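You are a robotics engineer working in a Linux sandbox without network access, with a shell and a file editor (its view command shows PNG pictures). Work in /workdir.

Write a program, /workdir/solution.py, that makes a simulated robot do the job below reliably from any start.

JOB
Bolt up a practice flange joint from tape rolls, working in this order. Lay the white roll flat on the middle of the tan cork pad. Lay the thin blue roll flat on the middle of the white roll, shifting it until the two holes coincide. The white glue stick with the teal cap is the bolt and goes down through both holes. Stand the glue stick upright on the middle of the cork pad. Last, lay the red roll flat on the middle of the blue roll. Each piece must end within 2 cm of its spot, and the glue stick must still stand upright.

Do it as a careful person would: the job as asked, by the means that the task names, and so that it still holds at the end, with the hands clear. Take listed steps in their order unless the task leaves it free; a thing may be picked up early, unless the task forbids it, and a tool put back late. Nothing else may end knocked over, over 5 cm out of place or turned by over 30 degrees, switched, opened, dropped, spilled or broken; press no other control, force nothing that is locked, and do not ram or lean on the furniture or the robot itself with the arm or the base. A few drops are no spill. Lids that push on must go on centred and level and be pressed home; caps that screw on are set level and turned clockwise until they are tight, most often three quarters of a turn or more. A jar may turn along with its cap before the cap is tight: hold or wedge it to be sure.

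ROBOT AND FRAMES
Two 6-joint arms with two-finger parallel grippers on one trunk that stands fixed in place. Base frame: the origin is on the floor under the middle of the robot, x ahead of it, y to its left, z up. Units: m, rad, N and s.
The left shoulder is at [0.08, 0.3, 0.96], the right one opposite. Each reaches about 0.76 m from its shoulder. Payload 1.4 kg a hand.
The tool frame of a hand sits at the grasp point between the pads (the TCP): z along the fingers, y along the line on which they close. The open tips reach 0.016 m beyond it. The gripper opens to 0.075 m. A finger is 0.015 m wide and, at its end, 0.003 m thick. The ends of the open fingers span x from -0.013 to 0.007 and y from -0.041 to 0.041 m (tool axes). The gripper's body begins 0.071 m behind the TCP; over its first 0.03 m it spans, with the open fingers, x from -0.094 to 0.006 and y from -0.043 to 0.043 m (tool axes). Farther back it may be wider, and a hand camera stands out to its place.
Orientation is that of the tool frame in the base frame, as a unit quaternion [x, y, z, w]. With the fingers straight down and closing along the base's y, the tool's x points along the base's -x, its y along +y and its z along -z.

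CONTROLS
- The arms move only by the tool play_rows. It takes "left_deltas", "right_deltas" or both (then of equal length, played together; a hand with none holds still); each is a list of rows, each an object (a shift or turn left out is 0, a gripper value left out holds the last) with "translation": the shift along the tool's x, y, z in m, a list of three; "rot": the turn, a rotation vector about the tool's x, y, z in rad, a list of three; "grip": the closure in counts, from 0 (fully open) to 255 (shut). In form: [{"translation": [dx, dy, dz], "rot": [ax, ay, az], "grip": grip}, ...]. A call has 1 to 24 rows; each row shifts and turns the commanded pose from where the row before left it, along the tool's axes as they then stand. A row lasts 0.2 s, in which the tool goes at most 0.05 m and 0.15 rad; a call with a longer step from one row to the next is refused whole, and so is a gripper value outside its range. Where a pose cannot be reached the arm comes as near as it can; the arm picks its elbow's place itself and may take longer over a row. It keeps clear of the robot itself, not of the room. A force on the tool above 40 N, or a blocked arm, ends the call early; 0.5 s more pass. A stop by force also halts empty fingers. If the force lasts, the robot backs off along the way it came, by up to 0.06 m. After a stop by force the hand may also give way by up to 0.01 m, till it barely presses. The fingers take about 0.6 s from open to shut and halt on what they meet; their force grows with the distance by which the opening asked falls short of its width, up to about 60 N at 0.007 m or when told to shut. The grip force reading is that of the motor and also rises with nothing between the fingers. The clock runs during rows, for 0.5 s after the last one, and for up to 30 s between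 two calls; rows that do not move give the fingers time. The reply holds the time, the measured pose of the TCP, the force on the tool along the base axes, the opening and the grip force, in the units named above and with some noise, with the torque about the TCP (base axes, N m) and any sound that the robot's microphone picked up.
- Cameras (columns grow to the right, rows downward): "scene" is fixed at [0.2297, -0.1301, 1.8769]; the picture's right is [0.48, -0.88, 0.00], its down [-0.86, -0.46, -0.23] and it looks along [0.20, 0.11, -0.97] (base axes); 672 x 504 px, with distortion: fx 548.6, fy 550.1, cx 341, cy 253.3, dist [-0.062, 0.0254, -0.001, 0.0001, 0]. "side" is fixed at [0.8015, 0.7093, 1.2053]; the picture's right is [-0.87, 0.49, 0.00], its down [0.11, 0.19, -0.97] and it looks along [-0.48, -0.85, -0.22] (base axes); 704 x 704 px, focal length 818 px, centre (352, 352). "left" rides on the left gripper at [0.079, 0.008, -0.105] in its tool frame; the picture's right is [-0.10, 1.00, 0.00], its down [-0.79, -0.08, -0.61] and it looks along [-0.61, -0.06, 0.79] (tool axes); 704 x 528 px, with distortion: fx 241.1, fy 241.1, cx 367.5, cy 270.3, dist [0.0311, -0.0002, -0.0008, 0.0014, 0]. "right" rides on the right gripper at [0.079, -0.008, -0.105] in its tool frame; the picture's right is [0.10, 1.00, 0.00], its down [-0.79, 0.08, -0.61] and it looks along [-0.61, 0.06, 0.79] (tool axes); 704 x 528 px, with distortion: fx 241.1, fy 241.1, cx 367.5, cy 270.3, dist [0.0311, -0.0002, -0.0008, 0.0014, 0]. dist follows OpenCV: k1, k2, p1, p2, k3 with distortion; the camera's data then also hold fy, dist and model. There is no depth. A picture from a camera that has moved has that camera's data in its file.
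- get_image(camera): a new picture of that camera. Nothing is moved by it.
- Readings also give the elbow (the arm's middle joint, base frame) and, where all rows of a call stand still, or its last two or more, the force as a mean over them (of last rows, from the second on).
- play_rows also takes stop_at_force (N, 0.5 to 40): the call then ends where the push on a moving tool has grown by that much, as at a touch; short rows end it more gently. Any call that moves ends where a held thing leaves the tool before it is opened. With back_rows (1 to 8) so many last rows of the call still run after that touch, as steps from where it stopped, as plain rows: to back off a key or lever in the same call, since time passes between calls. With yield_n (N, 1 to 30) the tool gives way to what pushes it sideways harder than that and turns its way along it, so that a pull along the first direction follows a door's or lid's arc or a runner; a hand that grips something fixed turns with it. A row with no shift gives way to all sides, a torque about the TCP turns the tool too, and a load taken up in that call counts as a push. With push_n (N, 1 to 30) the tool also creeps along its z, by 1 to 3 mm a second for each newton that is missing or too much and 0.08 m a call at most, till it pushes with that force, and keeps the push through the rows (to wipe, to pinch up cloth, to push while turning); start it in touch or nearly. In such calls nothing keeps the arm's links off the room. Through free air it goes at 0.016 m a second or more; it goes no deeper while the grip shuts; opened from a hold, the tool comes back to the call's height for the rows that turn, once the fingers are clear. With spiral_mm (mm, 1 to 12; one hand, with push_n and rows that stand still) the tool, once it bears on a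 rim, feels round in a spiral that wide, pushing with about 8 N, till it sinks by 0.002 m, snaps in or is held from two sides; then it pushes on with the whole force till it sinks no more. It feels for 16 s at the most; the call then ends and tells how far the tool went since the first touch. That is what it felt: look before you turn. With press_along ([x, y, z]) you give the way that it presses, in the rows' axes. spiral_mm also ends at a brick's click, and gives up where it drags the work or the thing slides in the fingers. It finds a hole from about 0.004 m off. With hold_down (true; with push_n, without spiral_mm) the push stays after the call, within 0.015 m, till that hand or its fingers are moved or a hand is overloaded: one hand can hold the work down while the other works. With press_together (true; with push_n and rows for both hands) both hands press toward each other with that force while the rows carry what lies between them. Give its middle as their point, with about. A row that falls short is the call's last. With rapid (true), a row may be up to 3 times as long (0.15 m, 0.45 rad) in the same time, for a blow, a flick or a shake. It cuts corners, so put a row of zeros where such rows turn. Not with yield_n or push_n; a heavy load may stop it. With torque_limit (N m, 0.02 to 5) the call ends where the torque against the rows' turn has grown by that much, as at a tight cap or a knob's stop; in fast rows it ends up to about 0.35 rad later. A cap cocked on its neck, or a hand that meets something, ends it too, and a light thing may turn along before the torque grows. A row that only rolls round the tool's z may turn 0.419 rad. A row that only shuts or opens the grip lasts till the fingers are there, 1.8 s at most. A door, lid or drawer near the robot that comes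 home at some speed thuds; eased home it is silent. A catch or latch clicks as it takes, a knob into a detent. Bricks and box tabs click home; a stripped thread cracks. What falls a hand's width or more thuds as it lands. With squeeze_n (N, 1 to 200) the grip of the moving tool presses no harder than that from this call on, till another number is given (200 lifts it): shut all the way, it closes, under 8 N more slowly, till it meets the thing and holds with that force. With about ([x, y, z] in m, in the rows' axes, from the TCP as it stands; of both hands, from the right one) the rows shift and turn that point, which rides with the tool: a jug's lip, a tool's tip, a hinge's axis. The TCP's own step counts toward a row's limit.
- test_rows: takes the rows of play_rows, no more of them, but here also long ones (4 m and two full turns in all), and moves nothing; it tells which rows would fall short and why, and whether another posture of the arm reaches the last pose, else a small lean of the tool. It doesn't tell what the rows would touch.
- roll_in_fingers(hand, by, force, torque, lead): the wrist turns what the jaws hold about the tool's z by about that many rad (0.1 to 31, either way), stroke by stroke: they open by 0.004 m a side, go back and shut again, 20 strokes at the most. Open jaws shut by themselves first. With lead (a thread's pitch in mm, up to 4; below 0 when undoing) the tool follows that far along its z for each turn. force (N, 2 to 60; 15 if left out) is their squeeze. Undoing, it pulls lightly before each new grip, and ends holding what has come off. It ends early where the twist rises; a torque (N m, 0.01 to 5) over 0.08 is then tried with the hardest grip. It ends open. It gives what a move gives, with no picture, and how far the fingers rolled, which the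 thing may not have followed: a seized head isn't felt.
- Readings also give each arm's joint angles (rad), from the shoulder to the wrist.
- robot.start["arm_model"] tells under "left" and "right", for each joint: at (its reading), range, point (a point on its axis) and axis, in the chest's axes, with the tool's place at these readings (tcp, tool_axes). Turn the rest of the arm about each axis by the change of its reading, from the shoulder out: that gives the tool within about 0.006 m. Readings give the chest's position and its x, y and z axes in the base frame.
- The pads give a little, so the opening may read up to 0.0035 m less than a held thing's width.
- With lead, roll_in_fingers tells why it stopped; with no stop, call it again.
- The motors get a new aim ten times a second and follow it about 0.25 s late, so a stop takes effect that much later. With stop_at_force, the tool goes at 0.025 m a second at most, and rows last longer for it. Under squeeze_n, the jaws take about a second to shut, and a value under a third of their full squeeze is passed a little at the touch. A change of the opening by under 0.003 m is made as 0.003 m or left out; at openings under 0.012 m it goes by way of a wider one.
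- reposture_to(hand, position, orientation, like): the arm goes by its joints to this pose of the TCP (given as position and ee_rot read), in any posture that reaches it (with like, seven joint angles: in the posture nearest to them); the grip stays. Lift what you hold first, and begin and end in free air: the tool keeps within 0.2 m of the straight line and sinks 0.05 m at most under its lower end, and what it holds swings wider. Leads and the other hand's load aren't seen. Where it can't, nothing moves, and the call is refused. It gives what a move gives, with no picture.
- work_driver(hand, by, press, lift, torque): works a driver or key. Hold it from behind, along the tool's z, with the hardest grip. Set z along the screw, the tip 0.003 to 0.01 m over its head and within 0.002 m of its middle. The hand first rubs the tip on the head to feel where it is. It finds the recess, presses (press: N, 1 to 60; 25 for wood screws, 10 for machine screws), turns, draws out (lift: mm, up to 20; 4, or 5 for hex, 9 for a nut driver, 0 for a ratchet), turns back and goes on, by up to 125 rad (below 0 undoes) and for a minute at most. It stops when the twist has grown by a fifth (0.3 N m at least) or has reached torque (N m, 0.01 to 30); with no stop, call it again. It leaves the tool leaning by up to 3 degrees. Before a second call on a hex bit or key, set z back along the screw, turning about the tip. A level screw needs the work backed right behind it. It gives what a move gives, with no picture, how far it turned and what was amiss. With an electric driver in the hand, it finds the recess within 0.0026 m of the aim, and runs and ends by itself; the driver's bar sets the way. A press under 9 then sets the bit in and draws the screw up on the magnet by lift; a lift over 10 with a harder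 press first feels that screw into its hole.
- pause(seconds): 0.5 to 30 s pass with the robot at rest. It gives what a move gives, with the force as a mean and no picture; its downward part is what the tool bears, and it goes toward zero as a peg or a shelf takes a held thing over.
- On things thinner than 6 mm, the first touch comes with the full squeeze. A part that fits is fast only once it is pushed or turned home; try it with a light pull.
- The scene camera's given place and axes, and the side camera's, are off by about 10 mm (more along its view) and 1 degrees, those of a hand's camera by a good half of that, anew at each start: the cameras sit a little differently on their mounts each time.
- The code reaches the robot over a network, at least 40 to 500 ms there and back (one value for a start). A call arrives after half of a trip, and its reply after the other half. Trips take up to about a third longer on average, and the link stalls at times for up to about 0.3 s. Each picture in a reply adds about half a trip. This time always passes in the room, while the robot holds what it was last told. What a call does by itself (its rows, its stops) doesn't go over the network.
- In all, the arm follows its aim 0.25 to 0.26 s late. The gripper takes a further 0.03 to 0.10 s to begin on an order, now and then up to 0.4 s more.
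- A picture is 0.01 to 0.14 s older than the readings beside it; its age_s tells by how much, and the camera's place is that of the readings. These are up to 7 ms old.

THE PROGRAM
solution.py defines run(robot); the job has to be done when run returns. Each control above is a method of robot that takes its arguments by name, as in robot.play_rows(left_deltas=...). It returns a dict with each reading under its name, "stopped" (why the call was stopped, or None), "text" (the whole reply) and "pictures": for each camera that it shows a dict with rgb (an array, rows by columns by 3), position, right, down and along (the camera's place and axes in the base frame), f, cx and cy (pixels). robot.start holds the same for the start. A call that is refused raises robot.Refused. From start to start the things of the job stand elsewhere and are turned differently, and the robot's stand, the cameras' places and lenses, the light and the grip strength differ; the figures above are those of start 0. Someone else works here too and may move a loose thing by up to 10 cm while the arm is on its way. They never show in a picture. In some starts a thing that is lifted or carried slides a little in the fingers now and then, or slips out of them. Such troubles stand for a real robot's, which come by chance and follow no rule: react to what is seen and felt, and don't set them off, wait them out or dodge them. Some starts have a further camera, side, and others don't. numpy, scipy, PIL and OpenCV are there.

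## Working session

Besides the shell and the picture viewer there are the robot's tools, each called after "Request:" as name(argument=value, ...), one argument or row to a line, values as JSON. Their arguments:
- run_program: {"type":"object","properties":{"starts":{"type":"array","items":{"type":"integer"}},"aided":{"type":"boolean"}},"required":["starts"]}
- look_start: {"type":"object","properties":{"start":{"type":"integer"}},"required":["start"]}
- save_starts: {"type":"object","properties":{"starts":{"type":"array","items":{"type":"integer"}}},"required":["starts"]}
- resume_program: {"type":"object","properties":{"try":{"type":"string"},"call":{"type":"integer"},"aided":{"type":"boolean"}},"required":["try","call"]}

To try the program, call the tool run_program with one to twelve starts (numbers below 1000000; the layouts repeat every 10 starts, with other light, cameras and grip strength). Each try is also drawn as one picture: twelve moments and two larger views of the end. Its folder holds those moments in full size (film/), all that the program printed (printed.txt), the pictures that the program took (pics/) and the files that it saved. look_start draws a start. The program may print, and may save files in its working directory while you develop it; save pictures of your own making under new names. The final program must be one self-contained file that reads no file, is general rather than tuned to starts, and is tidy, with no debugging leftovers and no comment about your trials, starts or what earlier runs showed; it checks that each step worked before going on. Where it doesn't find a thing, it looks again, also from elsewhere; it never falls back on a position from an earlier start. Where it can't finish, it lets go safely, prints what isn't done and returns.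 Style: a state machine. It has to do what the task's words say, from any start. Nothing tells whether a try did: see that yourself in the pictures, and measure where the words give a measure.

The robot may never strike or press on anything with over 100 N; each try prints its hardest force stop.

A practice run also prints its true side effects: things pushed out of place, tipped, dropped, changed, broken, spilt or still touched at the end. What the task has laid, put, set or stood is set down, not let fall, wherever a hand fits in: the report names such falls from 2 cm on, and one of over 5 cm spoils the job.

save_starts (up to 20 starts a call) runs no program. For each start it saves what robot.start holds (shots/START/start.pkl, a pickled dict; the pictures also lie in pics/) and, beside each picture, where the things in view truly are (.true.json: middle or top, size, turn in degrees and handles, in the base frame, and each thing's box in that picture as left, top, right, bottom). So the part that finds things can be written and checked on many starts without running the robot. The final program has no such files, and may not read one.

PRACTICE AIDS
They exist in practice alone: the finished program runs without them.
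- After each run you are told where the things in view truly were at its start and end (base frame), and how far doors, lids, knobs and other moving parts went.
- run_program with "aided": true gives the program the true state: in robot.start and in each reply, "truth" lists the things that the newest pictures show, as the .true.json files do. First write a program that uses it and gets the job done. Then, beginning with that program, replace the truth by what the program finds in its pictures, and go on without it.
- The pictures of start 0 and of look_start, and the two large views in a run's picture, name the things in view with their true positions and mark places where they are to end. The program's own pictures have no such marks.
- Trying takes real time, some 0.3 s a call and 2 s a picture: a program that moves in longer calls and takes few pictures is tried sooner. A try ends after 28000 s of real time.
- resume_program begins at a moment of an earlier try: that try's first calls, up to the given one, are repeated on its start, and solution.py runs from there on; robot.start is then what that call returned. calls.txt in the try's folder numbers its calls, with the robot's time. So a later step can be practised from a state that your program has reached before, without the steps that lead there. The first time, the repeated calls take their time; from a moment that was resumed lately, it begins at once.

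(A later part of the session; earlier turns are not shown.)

```bash
cd /workdir; cat dev/p1_vision.py dev/p2_map.py
```

```text
# ------------------------------------------------------------------------------------ vision

COLOURS = ("white", "blue", "red", "teal", "white top", "blue top", "red top", "teal top", "tan", "dark")


def colour_maps(rgb):
    """How well each pixel fits each of COLOURS, from 0 to 1."""
    r, g, b = np.moveaxis(rgb + 4.0, -1, 0)
    u, v = np.log(r / g), np.log(b / g)
    bright = rgb.max(axis=-1)
    sides = [
        ramp(np.abs(u), 0.19, 0.11) * ramp(np.abs(v + 0.07), 0.27, 0.17) * ramp(g, 60, 95),
        ramp(v - u, 0.15, 0.33) * ramp(v, 0.08, 0.18) * ramp(bright, 15, 30),
        ramp(u + 0.5 * (v + 0.1).clip(-0.2, 0.3), 0.40, 0.62) * ramp(bright, 25, 45),
        ramp(u, -0.18, -0.36) * ramp(np.abs(v), 0.24, 0.13),
    ]
    glare = 0.8 * ramp(bright, 150, 195)
    tan = ramp(u + v, -0.03, -0.11) * ramp(u, 0.02, 0.07) * ramp(u, 0.60, 0.45) * ramp(g, 45, 70)
    dark = ramp(bright, 130, 85) * ramp(np.abs(u), 0.6, 0.4) * ramp(np.abs(v), 0.8, 0.55)
    return np.array(sides + [np.maximum(side, glare) for side in sides] + [tan, dark], np.float32)


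def camera_pose(picture):
    axes = np.array([picture["right"], picture["down"], picture["along"]]).T
    return Pose(np.array(picture["position"], float), turn(rotvec(axes)))


class View:
    """One picture, with its camera's pose in the frame in which things are to be measured."""

    def __init__(self, picture, camera):
        self.rgb = cv2.GaussianBlur(picture["rgb"].astype(np.float32), (0, 0), 0.7)
        self.tone = np.sqrt(self.rgb)
        self.colour = colour_maps(self.rgb)
        self.hidden = np.zeros(self.rgb.shape[:2], np.uint8)
        self.camera = camera
        self.focal = np.array([picture["f"], picture.get("fy", picture["f"])])
        self.centre = np.array([picture["cx"], picture["cy"]])
        self.dist = np.array(picture.get("dist", np.zeros(5)), float)

    def project(self, points):
        local = (points - self.camera.p) @ self.camera.R
        depth = np.maximum(local[..., 2], 1e-3)
        x, y = np.clip(local[..., 0] / depth, -2, 2), np.clip(local[..., 1] / depth, -2, 2)
        k1, k2, p1, p2, k3 = self.dist
        r2 = x * x + y * y
        gain = 1 + r2 * (k1 + r2 * (k2 + r2 * k3))
        bent = np.stack([x * gain + 2 * p1 * x * y + p2 * (r2 + 2 * x * x),
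                         y * gain + p1 * (r2 + 2 * y * y) + 2 * p2 * x * y], axis=-1)
        return bent * self.focal + self.centre

    def sample(self, layer, pixels):
        """Values of a layer at a two-dimensional array of pixels; zero outside the picture."""
        return cv2.remap(layer, pixels.astype(np.float32), None, cv2.INTER_LINEAR)

    def shows(self, pixels, border=3):
        rows, cols = self.hidden.shape
        x, y = np.moveaxis(np.rint(pixels).astype(int), -1, 0)
        inside = (x >= border) & (x < cols - border) & (y >= border) & (y < rows - border)
        return inside & (self.hidden[y.clip(0, rows - 1), x.clip(0, cols - 1)] == 0)

    def hide(self, points, grow=3):
        """Masks the outline of a convex body that stands in front of what is sought."""
        hull = cv2.convexHull(np.rint(self.project(points)).astype(np.int32))
        cv2.fillConvexPoly(self.hidden, hull, 1)
        cv2.polylines(self.hidden, [hull], True, 1, 2 * grow)


class Edges:
    """Points along the visible edges of a model, each with the colour that lies on its inside."""

    def __init__(self):
        self.rows = []

    def add(self, points, inward, colour, crease=False):
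        if len(points) > 1:
            along = unit(np.gradient(points, axis=0))
            kind = np.tile([COLOURS.index(colour), crease], (len(points), 1))
            self.rows.append(np.hstack([points, along, np.broadcast_to(inward, points.shape), kind]))

    def line(self, a, b, count, inward, colour, crease=False):
        shares = (np.arange(count)[:, None] + 0.5) / count
        self.add(a + shares * (b - a), inward, colour, crease)

    def arc(self, radius, z, start, end, count, inward, colour, crease=False):
        """inward: the radial and the axial part of the way from the edge into the colour."""
        angles = start + (end - start) * (np.arange(count) + 0.5) / max(count, 1)
        radial = np.column_stack([np.cos(angles), np.sin(angles), np.zeros(count)])
        self.add(radius * radial + z * UP, inward[0] * radial + inward[1] * UP, colour, crease)

    def table(self):
        return np.vstack(self.rows)


def cylinder_sides(edges, eye, radius, low, high, count, colour):
    """Adds the two side outlines; returns the bearing of the eye and the half arc that faces it."""
    bearing = np.arctan2(eye[1], eye[0])
    half = np.arccos(min(1.0, radius / (np.hypot(eye[0], eye[1]) + 1e-9)))
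    if half > 0.3:
        for angle in (bearing - half, bearing + half):
            out = heading(angle)
            edges.line(radius * out + low * UP, radius * out + high * UP, count, -out, colour)
    return bearing, half


def roll_edges(name, eye):
    edges, radius, top = Edges(), RADIUS[name], HEIGHT[name] / 2
    distance = np.linalg.norm(eye)
    flank = np.hypot(eye[0], eye[1]) / distance * HEIGHT[name] / distance
    bearing, half = cylinder_sides(edges, eye, radius, -top, top, int(min(12, 60 * flank)), name)
    near, count = (bearing - half, bearing + half), int(22 * half)
    edges.arc(radius, -top, *near, count, (-0.05, 1), name)
    if eye[2] > top + 0.05 * distance:
        edges.arc(radius, top, near[1], near[0] + 2 * np.pi, int(11 * (np.pi - half) * 2),
                  (-1, 0), name + " top")
        edges.arc(BORE, top, 0, 2 * np.pi, 48, (1, 0), name + " top")
        if flank > 0.06:
            edges.arc(radius, top, *near, count, (0, -1), name, crease=True)
    else:
        edges.arc(radius, top, *near, count, (0, -1), name, crease=eye[2] > top - 0.05 * distance)
    return edges.table()


def stick_edges(eye):
    edges, radius, top = Edges(), RADIUS["stick"], HEIGHT["stick"] / 2
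    seam = top - CAP_LENGTH
    cylinder_sides(edges, eye, radius, -top + 0.002, seam, 14, "white")
    bearing, half = cylinder_sides(edges, eye, radius, seam, top - 0.004, 12, "teal")
    near = (bearing - 0.8 * half, bearing + 0.8 * half)
    far = (bearing + half, bearing - half + 2 * np.pi)
    edges.arc(radius, seam, *near, 8, (0, 1), "teal")
    edges.arc(radius, -top, *near, 8, (0, 1), "white")
    edges.arc(radius - 0.0015, top - 0.001, *(far if eye[2] > top else near), 8, (-0.3, -1), "teal top")
    if np.linalg.norm(eye) < 0.25:
        edges.arc(radius, BAND[0] - top, *near, 5, (0, -1), "white")
        edges.arc(radius, BAND[1] - top, *near, 5, (0, 1), "white")
    return edges.table()


def pad_edges(eye):
    edges = Edges()
    corners = np.array([[1, 1, 1], [-1, 1, 1], [-1, -1, 1], [1, -1, 1]]) * np.append(PAD_HALF, HEIGHT["pad"] / 2)
    for a, b in zip(corners, np.roll(corners, -1, axis=0)):
        edges.line(a, b, 24, unit(np.cross(UP, b - a)), "tan")
    return edges.table()


def finger_edges(width, mirror):
    """The outline of the open fingers in the tool frame; the left gripper mirrors the right one."""
    edges = Edges()
    for side in (-1, 1):
        def at(x, y, z):
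            return np.array([x, side * (width / 2 + y), z])
        inward = np.array([0.0, -side, 0.0])
        edges.line(at(0.0062, 0.002, 0.017), at(0.0067, 0.0071, -0.0123), 10, inward, "dark")
        edges.line(at(0.0067, 0.0071, -0.0123), at(0.0061, 0.0237, -0.0503), 14, inward, "dark")
        edges.line(at(-0.0079, 0.0, 0.0128), at(-0.0452, 0.002, -0.0282), 14, -inward, "dark")
    rack = np.array([0.0076, mirror * (0.013 - width / 2), -0.064])
    edges.line(rack, rack + [0, mirror * 0.016, 0], 8, -UP, "dark")
    return edges.table()


def part_model(name):
    if name in ROLLS:
        return lambda eye: roll_edges(name, eye)
    return stick_edges if name == "stick" else pad_edges


def laid_out(view, model, pose):
    """The model's edge points at a pose: places, pixels, outward picture normals and kinds."""
    table = model(pose.inverse().apply(view.camera.p))
    points = pose.apply(table[:, :3])
    pixels = view.project(points)
    along = unit(view.project(points + 1e-4 * table[:, 3:6] @ pose.R.T) - pixels)
    inward = view.project(points + 1e-4 * table[:, 6:9] @ pose.R.T) - pixels
    normals = along[:, ::-1] * [1, -1]
    normals *= -np.sign(np.sum(normals * inward, axis=1, keepdims=True))
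    return points, pixels, normals, table[:, 9].astype(int), table[:, 10] > 0


def edge_strength(view, inner, outer, colour, crease):
    """How much pairs of pixels look like the two sides of an edge; edge points run along axis 0."""
    own_in, own_out = np.zeros(inner.shape[:2]), np.zeros(inner.shape[:2])
    for k in np.unique(colour):
        own_in[colour == k] = view.sample(view.colour[k], inner[colour == k])
        own_out[colour == k] = view.sample(view.colour[k], outer[colour == k])
    step = np.linalg.norm(view.sample(view.tone, inner) - view.sample(view.tone, outer), axis=-1)
    alike = np.where(crease[:, None], 0.0, 0.45 * own_out)
    return own_in * (1 - alike) * step / (step + 1.2) * view.shows(inner) * view.shows(outer)


def search(view, model, pose, spread, reach):
    """Samples poses round a guess and returns the few that fit the picture best."""
    points, _, normals, colour, crease = laid_out(view, model, pose)
    thin = slice(None, None, 2)
    arms, normals = (points - pose.p)[thin, None], normals[thin, None]
    random = np.random.default_rng(0)
    trials = random.normal(size=(2500, 6)) * spread
    for stage, share in enumerate((0.3, 0.12, 0.0)):
        moved = arms + np.cross(trials[:, 3:], arms) + trials[:, :3] + pose.p
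        pixels, gap = view.project(moved), max(2.0, reach * (1 - 0.25 * stage))
        score = edge_strength(view, pixels - gap * normals, pixels + gap * normals,
                              colour[thin], crease[thin]).mean(axis=0)
        score -= 0.002 * np.sum((trials / spread) ** 2, axis=1)
        best = trials[np.argsort(-score)[:20]]
        trials = np.vstack([best, np.repeat(best, 40, axis=0)
                            + random.normal(size=(800, 6)) * spread * share * [1, 1, 1, 2, 2, 2]])
    return [Pose(pose.p + t[:3], turn(t[3:]) @ pose.R) for t in best[[0, 6, 19]]]


def find_edges(view, pixels, normals, colour, crease, reach):
    """For each edge point, how far along its normal the picture's edge lies, and how clear it is."""
    steps = np.arange(-reach - 1, reach + 1.01, 0.5)
    line = pixels[:, None] + steps[:, None] * normals[:, None]
    across = normals[:, None]
    slope = np.linalg.norm(view.sample(view.tone, line + across) - view.sample(view.tone, line - across),
                           axis=-1)
    strength = edge_strength(view, line - 2.2 * across, line + 2.2 * across, colour, crease)
    peak = (slope >= np.roll(slope, 1, axis=1)) & (slope > np.roll(slope, -1, axis=1))
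    peak[:, [0, -1]] = False
    merit = strength * peak * slope / (slope + 0.6)
    k = np.argmax(merit * np.exp(-0.5 * (steps / reach) ** 2), axis=1).clip(1, len(steps) - 2)
    rows = np.arange(len(k))
    before, at, after = slope[rows, k - 1], slope[rows, k], slope[rows, k + 1]
    offset = steps[k] + 0.25 * (after - before) / np.maximum(2 * at - before - after, 1e-6)
    return offset.clip(-reach - 1, reach + 1), ramp(merit[rows, k], 0.05, 0.3)


@dataclass
class Fit:
    pose: Pose
    share: float   # of the edge points in view, the share that lies on an edge of the picture
    seen: float    # the share of all edge points that do
    error: np.ndarray  # standard deviations of the shift and the turn


def refine(views, pose, prior, spread, reach):
    """Draws the models of (view, model) pairs that share one pose onto the pictures' edges."""
    for reach in (reach, reach, 0.7 * reach, 0.5 * reach, 3, 2.5, 2.5):
        reach = max(reach, 2.5)
        slopes, offsets, weights, shown = [], [], [], []
        for view, model in views:
            points, pixels, normals, colour, crease = laid_out(view, model, pose)
            offset, weight = find_edges(view, pixels, normals, colour, crease, reach)
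            shift = np.stack([np.sum((view.project(points + 1e-5 * e) - pixels) * normals, axis=1)
                              for e in np.eye(3)], axis=1) / 1e-5
            slopes.append(np.hstack([shift, np.cross(points - pose.p, shift)]))
            offsets.append(offset)
            weights.append(weight)
            shown.append(view.shows(pixels))
        slope, offset, weight, shown = (np.concatenate(a) for a in (slopes, offsets, weights, shown))
        pull = np.append(prior.p - pose.p, rotvec(prior.R @ pose.R.T))
        step = np.zeros(6)
        for scale in (0.7 * reach, 0.4 * reach, 0.3 * reach):
            trust = 0.15 * weight / (1 + ((offset - slope @ step) / scale) ** 2) ** 2
            information = slope.T @ (trust[:, None] * slope) + np.diag(spread ** -2.0)
            step = np.linalg.solve(information, slope.T @ (trust * offset) + pull / spread ** 2)
        pose = Pose(pose.p + step[:3], turn(step[3:]) @ pose.R)
    hits = np.sum(weight * ramp(np.abs(offset - slope @ step), 2.0, 1.0))
    return Fit(pose, hits / max(shown.sum(), 20), hits / len(shown),
               np.sqrt(np.diag(np.linalg.inv(information))))


def locate(view, model, guess, shift, twist, reach):
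    """The best fit of a model near a guess; shift and twist say how far off the guess may be."""
    spread = np.append(np.broadcast_to(shift, 3), np.broadcast_to(twist, 3))
    fits = [refine([(view, model)], start, guess, spread, reach)
            for start in search(view, model, guess, spread, reach)]
    return max(fits, key=lambda fit: fit.seen)


# ------------------------------------------------------------------------- the map of the bench

CELL = 0.0025
GRID_X, GRID_Y = np.meshgrid(np.arange(0.2, 1.05, CELL), np.arange(-0.7, 0.7, CELL), indexing="ij")
SMALL_THINGS, LARGE_THINGS = 0.04, 0.11  # how high unknown things are taken to be


def resting(name, xy, floor, R=ORIGIN.R):
    return Pose(np.array([xy[0], xy[1], floor + HEIGHT[name] / 2]), R)


def seat_height(name):
    """The height on which a part stands in the finished joint."""
    return seat_height(SUPPORT[name]) + HEIGHT[SUPPORT[name]] if name in SUPPORT else BENCH_Z


def outline(name, pose):
    """Points whose hull is the part."""
    rim = RADIUS[name] * heading(np.linspace(0, 2 * np.pi, 24))
    if name == "pad":
        rim = np.array([[1, 1, 0], [-1, 1, 0], [-1, -1, 0], [1, -1, 0]]) * np.append(PAD_HALF, 0)
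    return pose.apply(np.vstack([rim + side * HEIGHT[name] / 2 * UP for side in (-1, 1)]))


def plane_pixels(view, z):
    return view.project(np.dstack([GRID_X, GRID_Y, np.full(GRID_X.shape, z)]))


def cells(points):
    i = np.rint((points[..., 0] - GRID_X[0, 0]) / CELL).astype(int).clip(0, GRID_X.shape[0] - 1)
    j = np.rint((points[..., 1] - GRID_Y[0, 0]) / CELL).astype(int).clip(0, GRID_X.shape[1] - 1)
    return i, j


def gap_to(mask):
    """Each cell's distance from the nearest cell of a mask."""
    gaps = cv2.distanceTransform((~mask).astype(np.uint8), cv2.DIST_L2, cv2.DIST_MASK_PRECISE)
    return np.minimum(gaps * CELL, 1.0)


def without_slivers(mask, radius):
    return mask & (gap_to(gap_to(~mask) > radius) <= 1.5 * radius)


def hull_of(mask):
    hull = np.zeros(mask.shape, np.uint8)
    if mask.any():
        cv2.fillConvexPoly(hull, cv2.convexHull(cv2.findNonZero(mask.astype(np.uint8))), 1)
    return hull > 0


def corner_distance(beside, above):
    """Signed distance from a block, given the distances beyond its side and beyond its top."""
    inside = np.minimum(np.maximum(beside, above), 0)
    return np.sqrt(np.maximum(beside, 0) ** 2 + np.maximum(above, 0) ** 2) + inside


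def templates(name):
    """(yaw, template) pairs: positive where the part's colour lies, negative round it."""
    x, y = np.meshgrid(*[np.arange(-36, 37) * CELL] * 2, indexing="ij")
    r = np.hypot(x, y)
    if name == "pad":
        shapes = []
        for yaw in np.radians(np.arange(0, 180, 12)):
            out = np.maximum(np.abs(x * np.cos(yaw) + y * np.sin(yaw)) - PAD_HALF[0],
                             np.abs(y * np.cos(yaw) - x * np.sin(yaw)) - PAD_HALF[1])
            shapes.append((yaw, out < 0, (out > 0.002) & (out < 0.015)))
    elif name == "stick":
        shapes = [(0.0, r < 0.011, (r > 0.032) & (r < 0.05))]
    else:
        face = (r > BORE + 0.002) & (r < RADIUS[name])
        shapes = [(0.0, face, (r < 0.034) | (np.abs(r - 0.074) < 0.006))]
    return [(yaw, (on / on.sum() - off / off.sum()).astype(np.float32)) for yaw, on, off in shapes]


def candidates(view, name, floor, count=2):
    """Poses, resting at a given height, at which the picture looks most like the part."""
    colour = COLOURS.index({"pad": "tan", "stick": "teal"}.get(name, name))
    top = floor + HEIGHT[name] - (0.012 if name == "stick" else 0.0)
    layer = view.sample(view.colour[colour] * (view.hidden == 0), plane_pixels(view, top))
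    shapes = templates(name)
    scores = np.array([cv2.filter2D(layer, -1, t, borderType=cv2.BORDER_CONSTANT) for _, t in shapes])
    found = []
    for _ in range(count):
        k, i, j = np.unravel_index(np.argmax(scores), scores.shape)
        if scores[k, i, j] < 0.25:
            break
        found.append(resting(name, (GRID_X[i, j], GRID_Y[i, j]), floor, about(2, shapes[k][0])))
        scores[:, max(i - 16, 0):i + 17, max(j - 16, 0):j + 17] = 0
    return found


def convincing(name, fit):
    least = {"stick": 0.36, "pad": 0.66}.get(name, 0.55)
    return fit.share > least and fit.seen > 0.6 * least


def overhead_pose(picture):
    """The fixed camera's pose, raised or lowered till the parts' sizes put them on the bench."""
    view, errors = View(picture, camera_pose(picture)), []
    for name in ("white", "red", "pad"):
        for guess in candidates(view, name, BENCH_Z, 1):
            fit = locate(view, part_model(name), guess, [0.005, 0.005, 0.02], [0.004, 0.004, 0.12], 3)
            if convincing(name, fit):
                errors.append(fit.pose.p[2] - guess.p[2])
    return view.camera.shifted(-np.median(errors or [0.0]) * UP)


class Bench:
    """Where the parts lie, and where other things take up room."""

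    def __init__(self):
        self.parts = {}
        self.wood = None
        self.bare = np.zeros(GRID_X.shape, bool)
        self.top = np.zeros(GRID_X.shape, bool)
        self.things = np.zeros(GRID_X.shape, bool)
        self.edge_gap = np.zeros(GRID_X.shape)
        self.thing_gaps = []

    def seat(self, name):
        return resting(name, self.parts[SUPPORT[name]].p, seat_height(name))

    def cover(self, name):
        """The roll that lies on a part, if any."""
        pose = self.parts[name]
        for other in reversed(ROLLS):
            if other != name and other in self.parts and apart(self.parts[other].p, pose.p) < 0.085:
                if self.parts[other].p[2] - HEIGHT[other] / 2 > pose.p[2] + HEIGHT[name] / 2 - 0.025 \
                        and self.parts[other].p[2] > pose.p[2] + 0.01:
                    return other
        return None

    def miss(self, name):
        """How far a part lies from its spot; infinite unless it rests level at the right height."""
        if name not in self.parts or SUPPORT[name] not in self.parts:
            return np.inf
        pose, seat = self.parts[name], self.seat(name)
        level = pose.lean < 0.1 and abs(pose.p[2] - seat.p[2]) < 0.006
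        return apart(pose.p, seat.p) if level else np.inf

    def find(self, view, name, doubt=0.0):
        """Looks for a part all over a picture, whose camera's pose may be off by some doubt."""
        model, found = part_model(name), []
        shift, twist = np.array([0.005, 0.005, 0.001]) + doubt, np.array([0.004, 0.004, 0.12]) + 4 * doubt
        for floor in {BENCH_Z, seat_height(name) if SUPPORT.get(name) in self.parts else BENCH_Z}:
            for guess in candidates(view, name, floor):
                seated = floor > BENCH_Z
                if seated and apart(guess.p, self.seat(name).p) > (0.026 if name == "stick" else 0.05):
                    continue
                fit = locate(view, model, guess, shift, twist, 3 + 300 * doubt)
                if convincing(name, fit):
                    yaw = swing(fit.pose.axis, UP) @ fit.pose.R
                    found.append((fit.seen + 0.1 * seated, resting(name, fit.pose.p, floor, yaw)))
        return max(found, key=lambda pair: pair[0])[1] if found else None

    def map_things(self, view):
        """Marks what is neither bare wood nor a part; hidden places stay as they were."""
        for name, pose in self.parts.items():
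            view.hide(outline(name, pose))
        pixels = plane_pixels(view, BENCH_Z)
        seen = view.shows(pixels)
        r, g, b = np.moveaxis(np.log(view.sample(view.rgb, pixels) + 4.0), -1, 0)
        tint = np.dstack([r - g, b - g, g])
        if self.wood is None:
            places = np.zeros(GRID_X.shape, bool)
            places[cells(np.array([pose.p for pose in self.parts.values()]))] = True
            self.wood = np.median(tint[seen & (gap_to(hull_of(places)) < 0.07)], axis=0)
        redder, bluer, lighter = np.moveaxis(tint - self.wood, -1, 0)
        wooden = (np.abs(redder - 0.03) < 0.17) & (np.abs(bluer) < 0.25) & (np.abs(lighter + 0.35) < 0.75)
        bare = without_slivers(seen & wooden & (redder > -0.07) & (lighter > -0.5), 0.008)
        _, labels, stats, _ = cv2.connectedComponentsWithStats(bare.astype(np.uint8))
        if len(stats) > 1:
            self.bare |= labels == 1 + np.argmax(stats[1:, cv2.CC_STAT_AREA])
        behind = np.maximum.accumulate(self.bare.any(axis=1))[:, None]
        vivid = without_slivers(seen & behind & (np.abs(redder) > 0.4), 0.03)
        self.top |= self.bare | vivid & (gap_to(self.bare) < 0.2)
        top = hull_of(np.maximum.accumulate(self.top, axis=0))
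        self.edge_gap = gap_to(~top)
        self.things = np.where(seen, without_slivers(top & seen & ~wooden, 0.008), self.things)
        large = without_slivers(gap_to(gap_to(self.things) > 0.02) > 0.02, 0.06)
        self.thing_gaps = [(gap_to(self.things), SMALL_THINGS), (gap_to(large), LARGE_THINGS)]

    def clearance(self, points, skip=()):
        """The distance of points from the bench and from all that is on it."""
        height = points[..., 2] - BENCH_Z
        nearest, index = height, cells(points)
        for gap, tall in self.thing_gaps:
            nearest = np.minimum(nearest, corner_distance(gap[index] - CELL, height - tall))
        for name, pose in self.parts.items():
            if name not in skip:
                arm = points - pose.p
                along = arm @ pose.axis
                out = np.sqrt(np.maximum(np.einsum("...i,...i", arm, arm) - along ** 2, 0))
                beside = np.maximum(out - RADIUS[name], BORE - out if name in ROLLS else -1.0)
                nearest = np.minimum(nearest, corner_distance(beside, np.abs(along) - HEIGHT[name] / 2))
        return nearest

    def room_for(self, name, places):
        """The free margin round a part that would stand on the bare bench at these places."""
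        index = cells(places)
        room = np.minimum(self.edge_gap[index], self.thing_gaps[0][0][index])
        for other, pose in self.parts.items():
            if other != name:
                room = np.minimum(room, apart(places, pose.p) - RADIUS[other])
        return room - RADIUS[name]
```

```bash
cd /workdir; cat dev/p3_arm.py
```

```text
# ------------------------------------------------------------------------------------- the arms

FULL_OPENING = 0.075
ELBOW_BEND = 0.24  # the elbow's reading when the arm is straight
PLAY = np.array([3.0, 10.0, 10.0, 9.0, 5.0, 5.0]) * 1e-3  # by how much each joint trails its aim
FINGER_BALLS = np.array([[0.000, 0.002, 0.010, 0.006], [0.000, 0.003, -0.010, 0.006],
                         [-0.003, 0.007, -0.031, 0.009], [-0.007, 0.012, -0.055, 0.013],
                         [-0.028, 0.003, -0.022, 0.007], [-0.050, 0.008, -0.055, 0.014]])
BODY_BALLS = np.array([[x, y, -0.085, 0.016] for x in (-0.010, -0.044, -0.078) for y in (-0.03, 0.0, 0.03)]
                      + [[-0.044, 0, -0.120, 0.034], [-0.044, 0, -0.166, 0.042], [0.020, 0, -0.115, 0.010],
                         [0.048, 0, -0.113, 0.010], [0.083, 0, -0.111, 0.019]])


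def hand_balls(width):
    """The gripper and its camera as balls (x, y, z, radius) in the tool frame."""
    finger = FINGER_BALLS + [0, width / 2, 0, 0]
    return np.vstack([finger, finger * [1, -1, 1, 1], BODY_BALLS])


def part_balls(name, pose):
    radius = 0.012
    levels = np.linspace(-1, 1, round(HEIGHT[name] / 2 / radius)) * (HEIGHT[name] / 2 - radius)
    rim = (RADIUS[name] - radius) * heading(np.arange(12 if name in ROLLS else 1) * np.pi / 6)
    centres = pose.apply(np.vstack([rim + level * UP for level in levels]))
    return np.column_stack([centres, np.full(len(centres), radius)])


def box_round(centres, radius):
    return np.vstack([centres + side * radius * axis for side in (-1, 1) for axis in np.eye(3)])


class Chain:
    """Kinematics of an arm: swivel, shoulder, elbow, wrist pitch, wrist yaw and roll."""

    def __init__(self, model, chest):
        point, axis = np.array(model["point"]) + chest, np.array(model["axis"])
        upper, fore = point[3] - point[1], point[4] - point[3]
        self.base = np.append(point[0, :2], point[1, 2])
        self.out = apart(point[1], point[0])
        self.links = np.linalg.norm([upper, fore, np.cross(point[5] - point[4], axis[5])], axis=1)
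        wrist = point[6] + axis[6] * ((point[5] - point[6]) @ axis[6])
        self.wrist = np.array(model["tool_axes"]) @ (wrist - np.array(model["tcp"]) - chest)
        self.low = np.array([-1.5, -1.5, 0.2, -1.52, -1.52, -2.04])
        self.high = np.array([1.5, 2.04, 2.78, 1.52, 1.52, 2.04])

    def solve(self, pose):
        """Joint angles for poses, and how far (m) each pose lies inside the arm's reach."""
        upper, fore, hand = self.links
        wrist = pose.p + pose.R @ self.wrist - self.base
        swivel = np.arctan2(wrist[..., 1], wrist[..., 0])
        local = about(2, -swivel) @ pose.R
        pitch = np.arctan2(local[..., 0, 2], local[..., 2, 2]) % (2 * np.pi)
        yaw = np.arcsin(local[..., 1, 2].clip(-1, 1))
        roll = np.arctan2(local[..., 1, 0], local[..., 1, 1])
        out = np.hypot(wrist[..., 0], wrist[..., 1]) - self.out - hand * np.sin(pitch)
        up = wrist[..., 2] - hand * np.cos(pitch)
        span = np.hypot(out, up)
        elbow = np.arccos(((span ** 2 - upper ** 2 - fore ** 2) / (2 * upper * fore)).clip(-1, np.cos(self.low[2])))
        shoulder = np.arctan2(out, up) - np.arctan2(fore * np.sin(elbow), upper + fore * np.cos(elbow))
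        joints = np.stack([swivel, shoulder, elbow, pitch - shoulder - elbow - ELBOW_BEND, yaw, roll], axis=-1)
        margin = np.minimum(joints - self.low + [0, 0, 1, 0, 0, 0], self.high - joints).min(axis=-1)
        return joints, np.minimum(upper + fore - 0.003 - span, 0.2 * margin)

    def pose(self, joints):
        swivel, shoulder, elbow, bend, yaw, roll = joints.clip(self.low, self.high)
        angles = np.cumsum([shoulder, elbow, bend + ELBOW_BEND])
        wrist = (self.out + self.links @ np.sin(angles)) * heading(swivel) + self.links @ np.cos(angles) * UP
        R = about(2, swivel) @ about(1, angles[2]) @ about(0, -yaw) @ about(2, roll)
        return Pose(self.base + wrist - R @ self.wrist, R)


class Hand:
    """One arm. Poses given to it and by it are in the map's frame; the readings differ a little."""

    def __init__(self, robot, side):
        self.robot, self.side = robot, side
        self.outward = 1 if side == "left" else -1
        self.chain = Chain(robot.start["arm_model"][side], np.array(robot.start["chest position"]))
        self.read(robot.start)
        self.command = self.reading
        self.grip = 0
        self.driven = np.zeros(6)  # the side from which each joint was last moved
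        self.droop = np.zeros(6)
        self.offset = np.zeros(6)  # shift and turn from the reading to the true pose
        self.doubt = np.diag([0.02] * 3 + [0.04] * 3) ** 2
        self.mount = self.reading.inverse() @ camera_pose(robot.start["pictures"][side])
        self.held, self.hold = None, None

    def read(self, reply):
        axes = Rotation.from_quat(reply[self.side + "_ee_rot"]).as_matrix()
        self.reading = Pose(np.array(reply[self.side + "_position"]), axes)
        self.elbow = np.array(reply[self.side + "_elbow"])
        self.width = reply[self.side + "_width"]

    @property
    def pose(self):
        return Pose(self.reading.p + self.offset[:3], turn(self.offset[3:]) @ self.reading.R)

    @property
    def shoulder(self):
        return self.chain.base + self.offset[:3]

    def as_read(self, pose):
        return Pose(pose.p - self.offset[:3], turn(-self.offset[3:]) @ pose.R)

    def slack(self, poses):
        return self.chain.solve(self.as_read(poses))[1]

    def station(self, outward, reach, height, tilt):
        """A pose at a bearing from the shoulder, counted away from the robot's middle."""
        bearing = self.outward * np.radians(outward)
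        place = self.chain.base * [1, 1, 0] + reach * heading(bearing) + height * UP
        return Pose(place + self.offset[:3], pointing(bearing, np.radians(tilt)))

    def balls(self):
        balls = hand_balls(self.width)
        return np.vstack([balls, part_balls(self.held, self.hold)]) if self.held else balls

    def play(self, rows, **options):
        reply = self.robot.play_rows(**{self.side + "_deltas": rows}, **options)
        self.read(reply)
        if reply["stopped"] or "out of reach" in reply["text"]:
            self.command, self.driven = self.reading, np.zeros(6)
            raise Trouble(f"the {self.side} arm stopped: {reply['stopped'] or 'out of reach'}")

    def follow(self, path, step=0.03, free=True):
        """Moves through poses, aiming beyond them by the joints' play and droop."""
        joints = self.chain.solve(self.reading)[0]
        rows = []
        for k, pose in enumerate(path):
            previous, joints = joints, self.chain.solve(self.as_read(pose))[0]
            self.driven = np.clip(self.driven + (joints - previous) / 0.003, -1, 1)
            aim = self.chain.pose(joints + self.droop + PLAY * self.driven)
            way, angle = self.command.distance(aim)
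            length = max(way / step, angle / (4 * step), angle / 0.14)
            if length < 0.5 and k < len(path) - 1:
                continue
            count = max(1, int(np.ceil(length)))
            for point in self.command.toward(aim, np.arange(1, count + 1) / count):
                row = self.command.inverse() @ point
                rows.append({"translation": row.p.tolist(), "rot": rotvec(row.R).tolist(), "grip": self.grip})
                self.command = point
        for k in range(0, len(rows), 24):
            self.play(rows[k:k + 24])
        if free:
            lag = self.chain.solve(self.command)[0] - self.chain.solve(self.reading)[0]
            self.droop = np.clip(lag - PLAY * self.driven, -0.07, 0.07)

    def move(self, goal, within=0.002, step=0.02):
        """Goes straight to a pose and corrects until the readings show it."""
        way, angle = self.pose.distance(goal)
        count = 1 + int(max(way / 0.015, angle / 0.06))
        self.follow(list(self.pose.toward(goal, np.arange(1, count + 1) / count)), step)
        nearest = self.chain.pose(self.chain.solve(self.as_read(goal))[0])
        for attempt in range(3):
            way, angle = self.reading.distance(nearest)
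            if way < within and angle < 10 * within:
                return
            if attempt and way > 0.014:
                raise Trouble(f"the {self.side} hand is held up")
            self.follow([goal], step)

    def set_width(self, width, **options):
        self.grip = int(np.clip(round(255 * (1 - width / FULL_OPENING)), 0, 255))
        self.play([{"grip": self.grip}], **options)

    def picture(self):
        return self.robot.get_image(camera=self.side)["pictures"][self.side]

    def view(self):
        """A new picture in the map's frame, with the gripper masked."""
        view = View(self.picture(), self.pose @ self.mount)
        finger = np.array([[7, 0, 17], [7, 3, 17], [-10, 0, 16], [7, 25, -55], [7, 25, -70], [-85, 0, -68]])
        for side in (-1, 1):
            view.hide(self.pose.apply((finger / 1000 + [0, self.width / 2, 0]) * [1, side, 1]))
        view.hide(self.pose.apply(np.array([[x, y, z] for x in (0.008, -0.09) for y in (-0.045, 0.045)
                                            for z in (-0.064, -0.13)])))
        return view

    def hide_in(self, view):
        """Masks this arm in a picture from a fixed camera."""
        elbow, wrist = self.elbow + self.offset[:3], self.pose.apply(self.chain.wrist)
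        margin = 0.015 + np.sqrt(self.doubt[0, 0])
        view.hide(box_round(np.array([self.shoulder, elbow]), 0.08))
        view.hide(box_round(np.array([elbow, wrist + 0.06 * UP, wrist]), 0.06 + margin))
        for ball in self.balls():
            view.hide(box_round(self.pose.apply(ball[:3])[None], ball[3] + margin))

    def calibrate(self):
        """Finds how the camera sits on the gripper, from the fingers' outline at two openings."""
        views = []
        for width in (FULL_OPENING, 0.044):
            self.set_width(width)
            edges = finger_edges(self.width, -self.outward)
            views.append((View(self.picture(), self.mount), lambda eye, edges=edges: edges))
        spread = np.array([0.006] * 3 + [0.008] * 3)
        starts = [locate(view, model, ORIGIN, spread[:3], spread[3:], 5).pose for view, model in views]
        fit = max((refine(views, start, ORIGIN, spread, 4) for start in starts), key=lambda fit: fit.seen)
        if fit.share > 0.6:
            self.mount = fit.pose.inverse() @ self.mount
        return fit.share > 0.6

    def learn(self, fit, known):
        """Corrects the offset by a part seen through this hand's camera and known from the map.

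        Returns the part's pose as the hand now sees it. A part that is too far off to be
        explained by the offset has moved, and changes nothing.
        """
        seen = self.pose.inverse() @ fit.pose
        slope = np.eye(6)[:5]
        slope[:3, 3:] = np.cross(np.eye(3), fit.pose.p - self.pose.p).T
        miss = np.append(known.p - fit.pose.p, np.cross(fit.pose.axis, known.axis)[:2])
        noise = np.diag(fit.error[:5] ** 2 + np.array([0.003, 0.003, 0.0015, 0.008, 0.008]) ** 2)
        weight = np.linalg.inv(slope @ self.doubt @ slope.T + noise)
        if known.lean < 0.03 and miss @ weight @ miss < 30:
            gain = self.doubt @ slope.T @ weight
            self.offset += gain @ miss
            self.doubt -= gain @ slope @ self.doubt
        return self.pose @ seen

    def forget_some(self):
        """The offset changes with the arm's posture and load."""
        self.doubt += np.diag([0.005] * 3 + [0.02] * 3) ** 2
```

```bash
cd /workdir; cat dev/p4_plan.py
```

```text
# ------------------------------------------------------------------------------------- planning

OPENING = {"white": 0.044, "blue": 0.044, "red": 0.044, "stick": 0.046}
BITE = {"white": 0.021, "blue": 0.015, "red": 0.021, "stick": 0.022}  # fingertips below the top
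WALL = 0.045  # from a roll's axis to the middle of its pinched wall
LIFT = 0.022
EXTRA_MOVE = 3.5  # the cost of handling a part once more
SPINS = Pose(np.zeros((72, 3)), about(2, np.arange(72) * np.pi / 36))


@dataclass
class Plan:
    """A hand's way of taking a part, or of setting it down at a goal."""
    hand: Hand
    name: str
    tool: Pose
    goal: Pose
    cost: float
    dragged: bool = False


def hover(tool):
    """The pose from which the open fingers slide on to a grasp, and to which they return."""
    return tool.shifted(0.05 * unit(UP - tool.axis))


def rise(bench, name, pose):
    """How far a part at this pose has to go straight up to be free."""
    in_joint = "pad" in bench.parts and apart(pose.p, bench.parts["pad"].p) < 0.04
    return max(ENTRY[name], LIFT) if in_joint else LIFT


def grasps(name):
    """Tool poses in the part's frame: rolls are pinched by their wall, the stick by its cap."""
    tilts, sides = (range(20, 64, 3), (-WALL, WALL)) if name in ROLLS else (range(25, 86, 5), (0.0,))
    tilt, side = (grid.ravel() for grid in np.meshgrid(np.radians(tilts), sides))
    height = HEIGHT[name] / 2 - BITE[name] + 0.016 * np.cos(tilt) + 0.0065 * np.sin(tilt)
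    return Pose(np.column_stack([0 * tilt, side, height]), pointing(0.0, tilt)), tilt


def strain(bench, hand, tools, balls, skip):
    """Zero for poses well within reach and clear of everything, infinite for impossible ones."""
    slack = hand.slack(tools)
    gaps = bench.clearance(tools.apply(balls[:, :3]), skip) - balls[:, 3]
    cost = 2 * ramp(slack, 0.04, 0.0) ** 2 + np.sum(ramp(gaps, 0.028, 0.0) ** 2, axis=-1)
    return np.where((slack > 0.002) & (gaps.min(axis=-1) > 0.003), cost, np.inf)


def rate(bench, hand, name, pose, grips):
    """For each grip, the best tool pose round a part at this pose, and its cost."""
    tools = (pose @ SPINS)[None] @ grips[:, None]
    balls = hand_balls(OPENING[name])
    stages = (tools, hover(tools), tools.shifted(rise(bench, name, pose) * UP))
    cost = sum(strain(bench, hand, stage, balls, (name,)) for stage in stages)
    cost += 0.3 * (1 - np.sum(unit(tools.axis * [1, 1, 0]) * unit((tools.p - hand.shoulder) * [1, 1, 0]), axis=-1))
    best = np.arange(len(cost)), cost.argmin(axis=1)
    return tools[best], cost[best]


def hooks(name):
    """Poses of the shut fingertips in a roll's hole, in its frame, and how deep each one hooks."""
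    tilt, roll, overlap = (grid.ravel() for grid in np.meshgrid(
        np.radians(np.arange(38, 72, 2)), np.radians([-90, -60, -30, 0, 30, 60, 90]),
        [-0.004, 0.006, 0.013, 0.018, 0.024, 0.030]))
    depth = overlap * np.tan(np.pi / 2 - tilt - 0.17 * np.abs(np.sin(roll)))
    depth = depth.clip(0, HEIGHT[name] - 0.012)
    R = pointing(0.0, tilt) @ about(2, roll)
    corner = rotate(R, np.array([0.0062, 0.0, 0.016]))
    tip = np.column_stack([overlap - BORE, 0 * depth, HEIGHT[name] / 2 - depth])
    return Pose(tip - corner, R), depth


def cheapest(plans):
    best = min(filter(None, plans), key=lambda plan: plan.cost, default=None)
    return best if best is not None and np.isfinite(best.cost) else None


class Mover:
    """Plans how one part gets to its seat: at once, by way of a free spot, or dragged first."""

    def __init__(self, bench, hands, name):
        self.bench, self.hands, self.name = bench, hands, name
        self.grips, tilt = grasps(name)
        self.tilt_cost = 2 * (tilt - 0.6) ** 2
        self.seat = bench.seat(name) if SUPPORT[name] in bench.parts else None
        self.seat_cost = {hand: self.rate(hand, self.seat)[1] for hand in hands if self.seat}
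        self.picks = {hand: self.rate(hand, bench.parts[name]) for hand in hands if name in bench.parts}

    def rate(self, hand, pose, grips=None):
        return rate(self.bench, hand, self.name, pose, self.grips if grips is None else grips)

    def carry(self, goal):
        """The next move that brings the part to a goal: setting it down if held, else taking it."""
        plans = []
        for hand in self.hands:
            if hand.held == self.name:
                tools, cost = self.rate(hand, goal, hand.hold.inverse()[None])
            elif hand in self.picks and np.isfinite(self.picks[hand][1]).any():
                tools, cost = self.picks[hand]
                cost = cost + self.rate(hand, goal)[1] + self.tilt_cost
            else:
                continue
            plans.append(Plan(hand, self.name, tools[cost.argmin()], goal, cost.min()))
        return cheapest(plans)

    def onward(self, spot):
        """The cost of taking the part from a spot to its seat."""
        return min((np.min(self.rate(hand, spot)[1] + cost + self.tilt_cost)
                    for hand, cost in self.seat_cost.items() if np.isfinite(cost).any()), default=np.inf)

    def spots(self):
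        places = np.column_stack([GRID_X[::16, ::16].ravel(), GRID_Y[::16, ::16].ravel()])
        reach = np.min([apart(places, hand.shoulder) for hand in self.hands], axis=0)
        free = (self.bench.room_for(self.name, places) > 0.02) & (reach < 0.64)
        return [resting(self.name, xy, BENCH_Z) for xy in places[free]]

    def aside(self, near):
        """A move that leaves the part on the bare bench, not far from a point."""
        plans = [self.carry(spot) for spot in sorted(self.spots(), key=lambda spot: apart(spot.p, near))[:30]]
        for plan in filter(None, plans):
            plan.cost += 10 * apart(plan.goal.p, near)
        return cheapest(plans)

    def relay(self):
        plans = [self.carry(spot) for spot in self.spots()]
        for plan in filter(None, plans):
            plan.cost += EXTRA_MOVE + self.onward(plan.goal)
        return cheapest(plans)

    def drag(self, hand):
        """Draws a roll that lies too far off toward the hand's shoulder."""
        bench, name, source = self.bench, self.name, self.bench.parts[self.name]
        away = source.p - hand.shoulder
        shapes, depth = hooks(name)
        balls, plans = hand_balls(0.0), []
        least_room = min(0.012, bench.room_for(name, source.p) - 0.003)
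        for way in np.arctan2(away[1], away[0]) + np.radians([0, -12, 12, -24, 24, -36, 36]):
            tools = Pose(source.p, about(2, way)) @ shapes
            cost = sum(strain(bench, hand, stage, balls, (name,)) for stage in (tools, hover(tools)))
            cost += 2 * EXTRA_MOVE + 12 * ramp(depth, 0.014, 0.0) ** 2
            for length in np.arange(0.02, 0.21, 0.02):
                shift = -length * heading(way)
                cost[np.isinf(strain(bench, hand, tools.shifted(shift), balls, (name,)))] = np.inf
                if np.isinf(cost.min()) or bench.room_for(name, source.p + shift) < least_room:
                    break
                goal = source.shifted(shift)
                total = cost.min() + self.onward(goal) + 4 * length
                plans.append(Plan(hand, name, tools[cost.argmin()], goal, total, dragged=True))
        return cheapest(plans)

    def best(self):
        plan = self.carry(self.seat)
        if plan and plan.cost < EXTRA_MOVE + 1.5:
            return plan
        plans = [plan, self.relay()]
        if self.name in ROLLS and self.picks and self.bench.parts[self.name].p[2] < BENCH_Z + HEIGHT[self.name]:
            plans += [self.drag(hand) for hand in self.hands]
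        return cheapest(plans)


def route(bench, hand, goal):
    """A path to a pose that stays within reach and keeps the hand and its load clear."""
    knots = np.linspace(0, 4, 45)
    line = hand.pose.toward(goal, ramp(knots, 1, 3))
    bends = np.maximum(0, 1 - np.abs(knots[:, None] - [1, 2, 3]))
    balls, skip = hand.balls(), (hand.held,)
    ends = line[[0, -1]].apply(balls[:, :3])
    end_gaps = bench.clearance(ends, skip) - balls[:, 3]
    end_slack = hand.slack(line[[0, -1]])

    def paths(vias):
        change = bends @ vias
        return Pose(line.p + change[..., :3], turn(change[..., 3:]) @ line.R)

    def judge(path):
        points = path.apply(balls[:, :3]).astype(np.float32)
        gaps = bench.clearance(points, skip) - balls[:, 3]
        wanted, reserve = 0.028, 0.015
        for k, end in enumerate((line[0], line[-1])):
            gone = np.linalg.norm(path.p - end.p, axis=-1)
            wanted = np.minimum(wanted, end_gaps[k] + 0.4 * gone[..., None])
            reserve = np.minimum(reserve, end_slack[k] + 0.1 * gone)
        lack = np.maximum((wanted - gaps).max(axis=-1), 2 * (reserve - hand.slack(path))).clip(0)
        length = np.linalg.norm(np.diff(points[..., [0, -1], :], axis=-3), axis=-1).mean(axis=-1).sum(axis=-1)
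        return length + 40 * lack.max(axis=-1) + 60 * lack.mean(axis=-1), lack.max(axis=-1)

    random = np.random.default_rng(1)
    spread = np.array([0.035, 0.035, 0.035, 0.1, 0.12, 0.12])
    vias = (random.normal(size=(150, 1, 6)) + 0.6 * random.normal(size=(150, 3, 6)) + [0, 0, 1, 0, 0, 0]) * spread
    vias[0] = 0
    for stage in range(14):
        cost, lack = judge(paths(vias))
        best = vias[np.argsort(cost)[:10]]
        if stage >= 3 and lack[cost.argmin()] < 0.003:
            break
        vias = np.vstack([best, np.repeat(best, 12, axis=0)
                          + random.normal(size=(120, 3, 6)) * spread * 0.5 * 0.87 ** stage])
    if lack[cost.argmin()] > 0.017:
        raise Trouble(f"no clear way for the {hand.side} hand")
    return list(paths(best[0])[1:])
```

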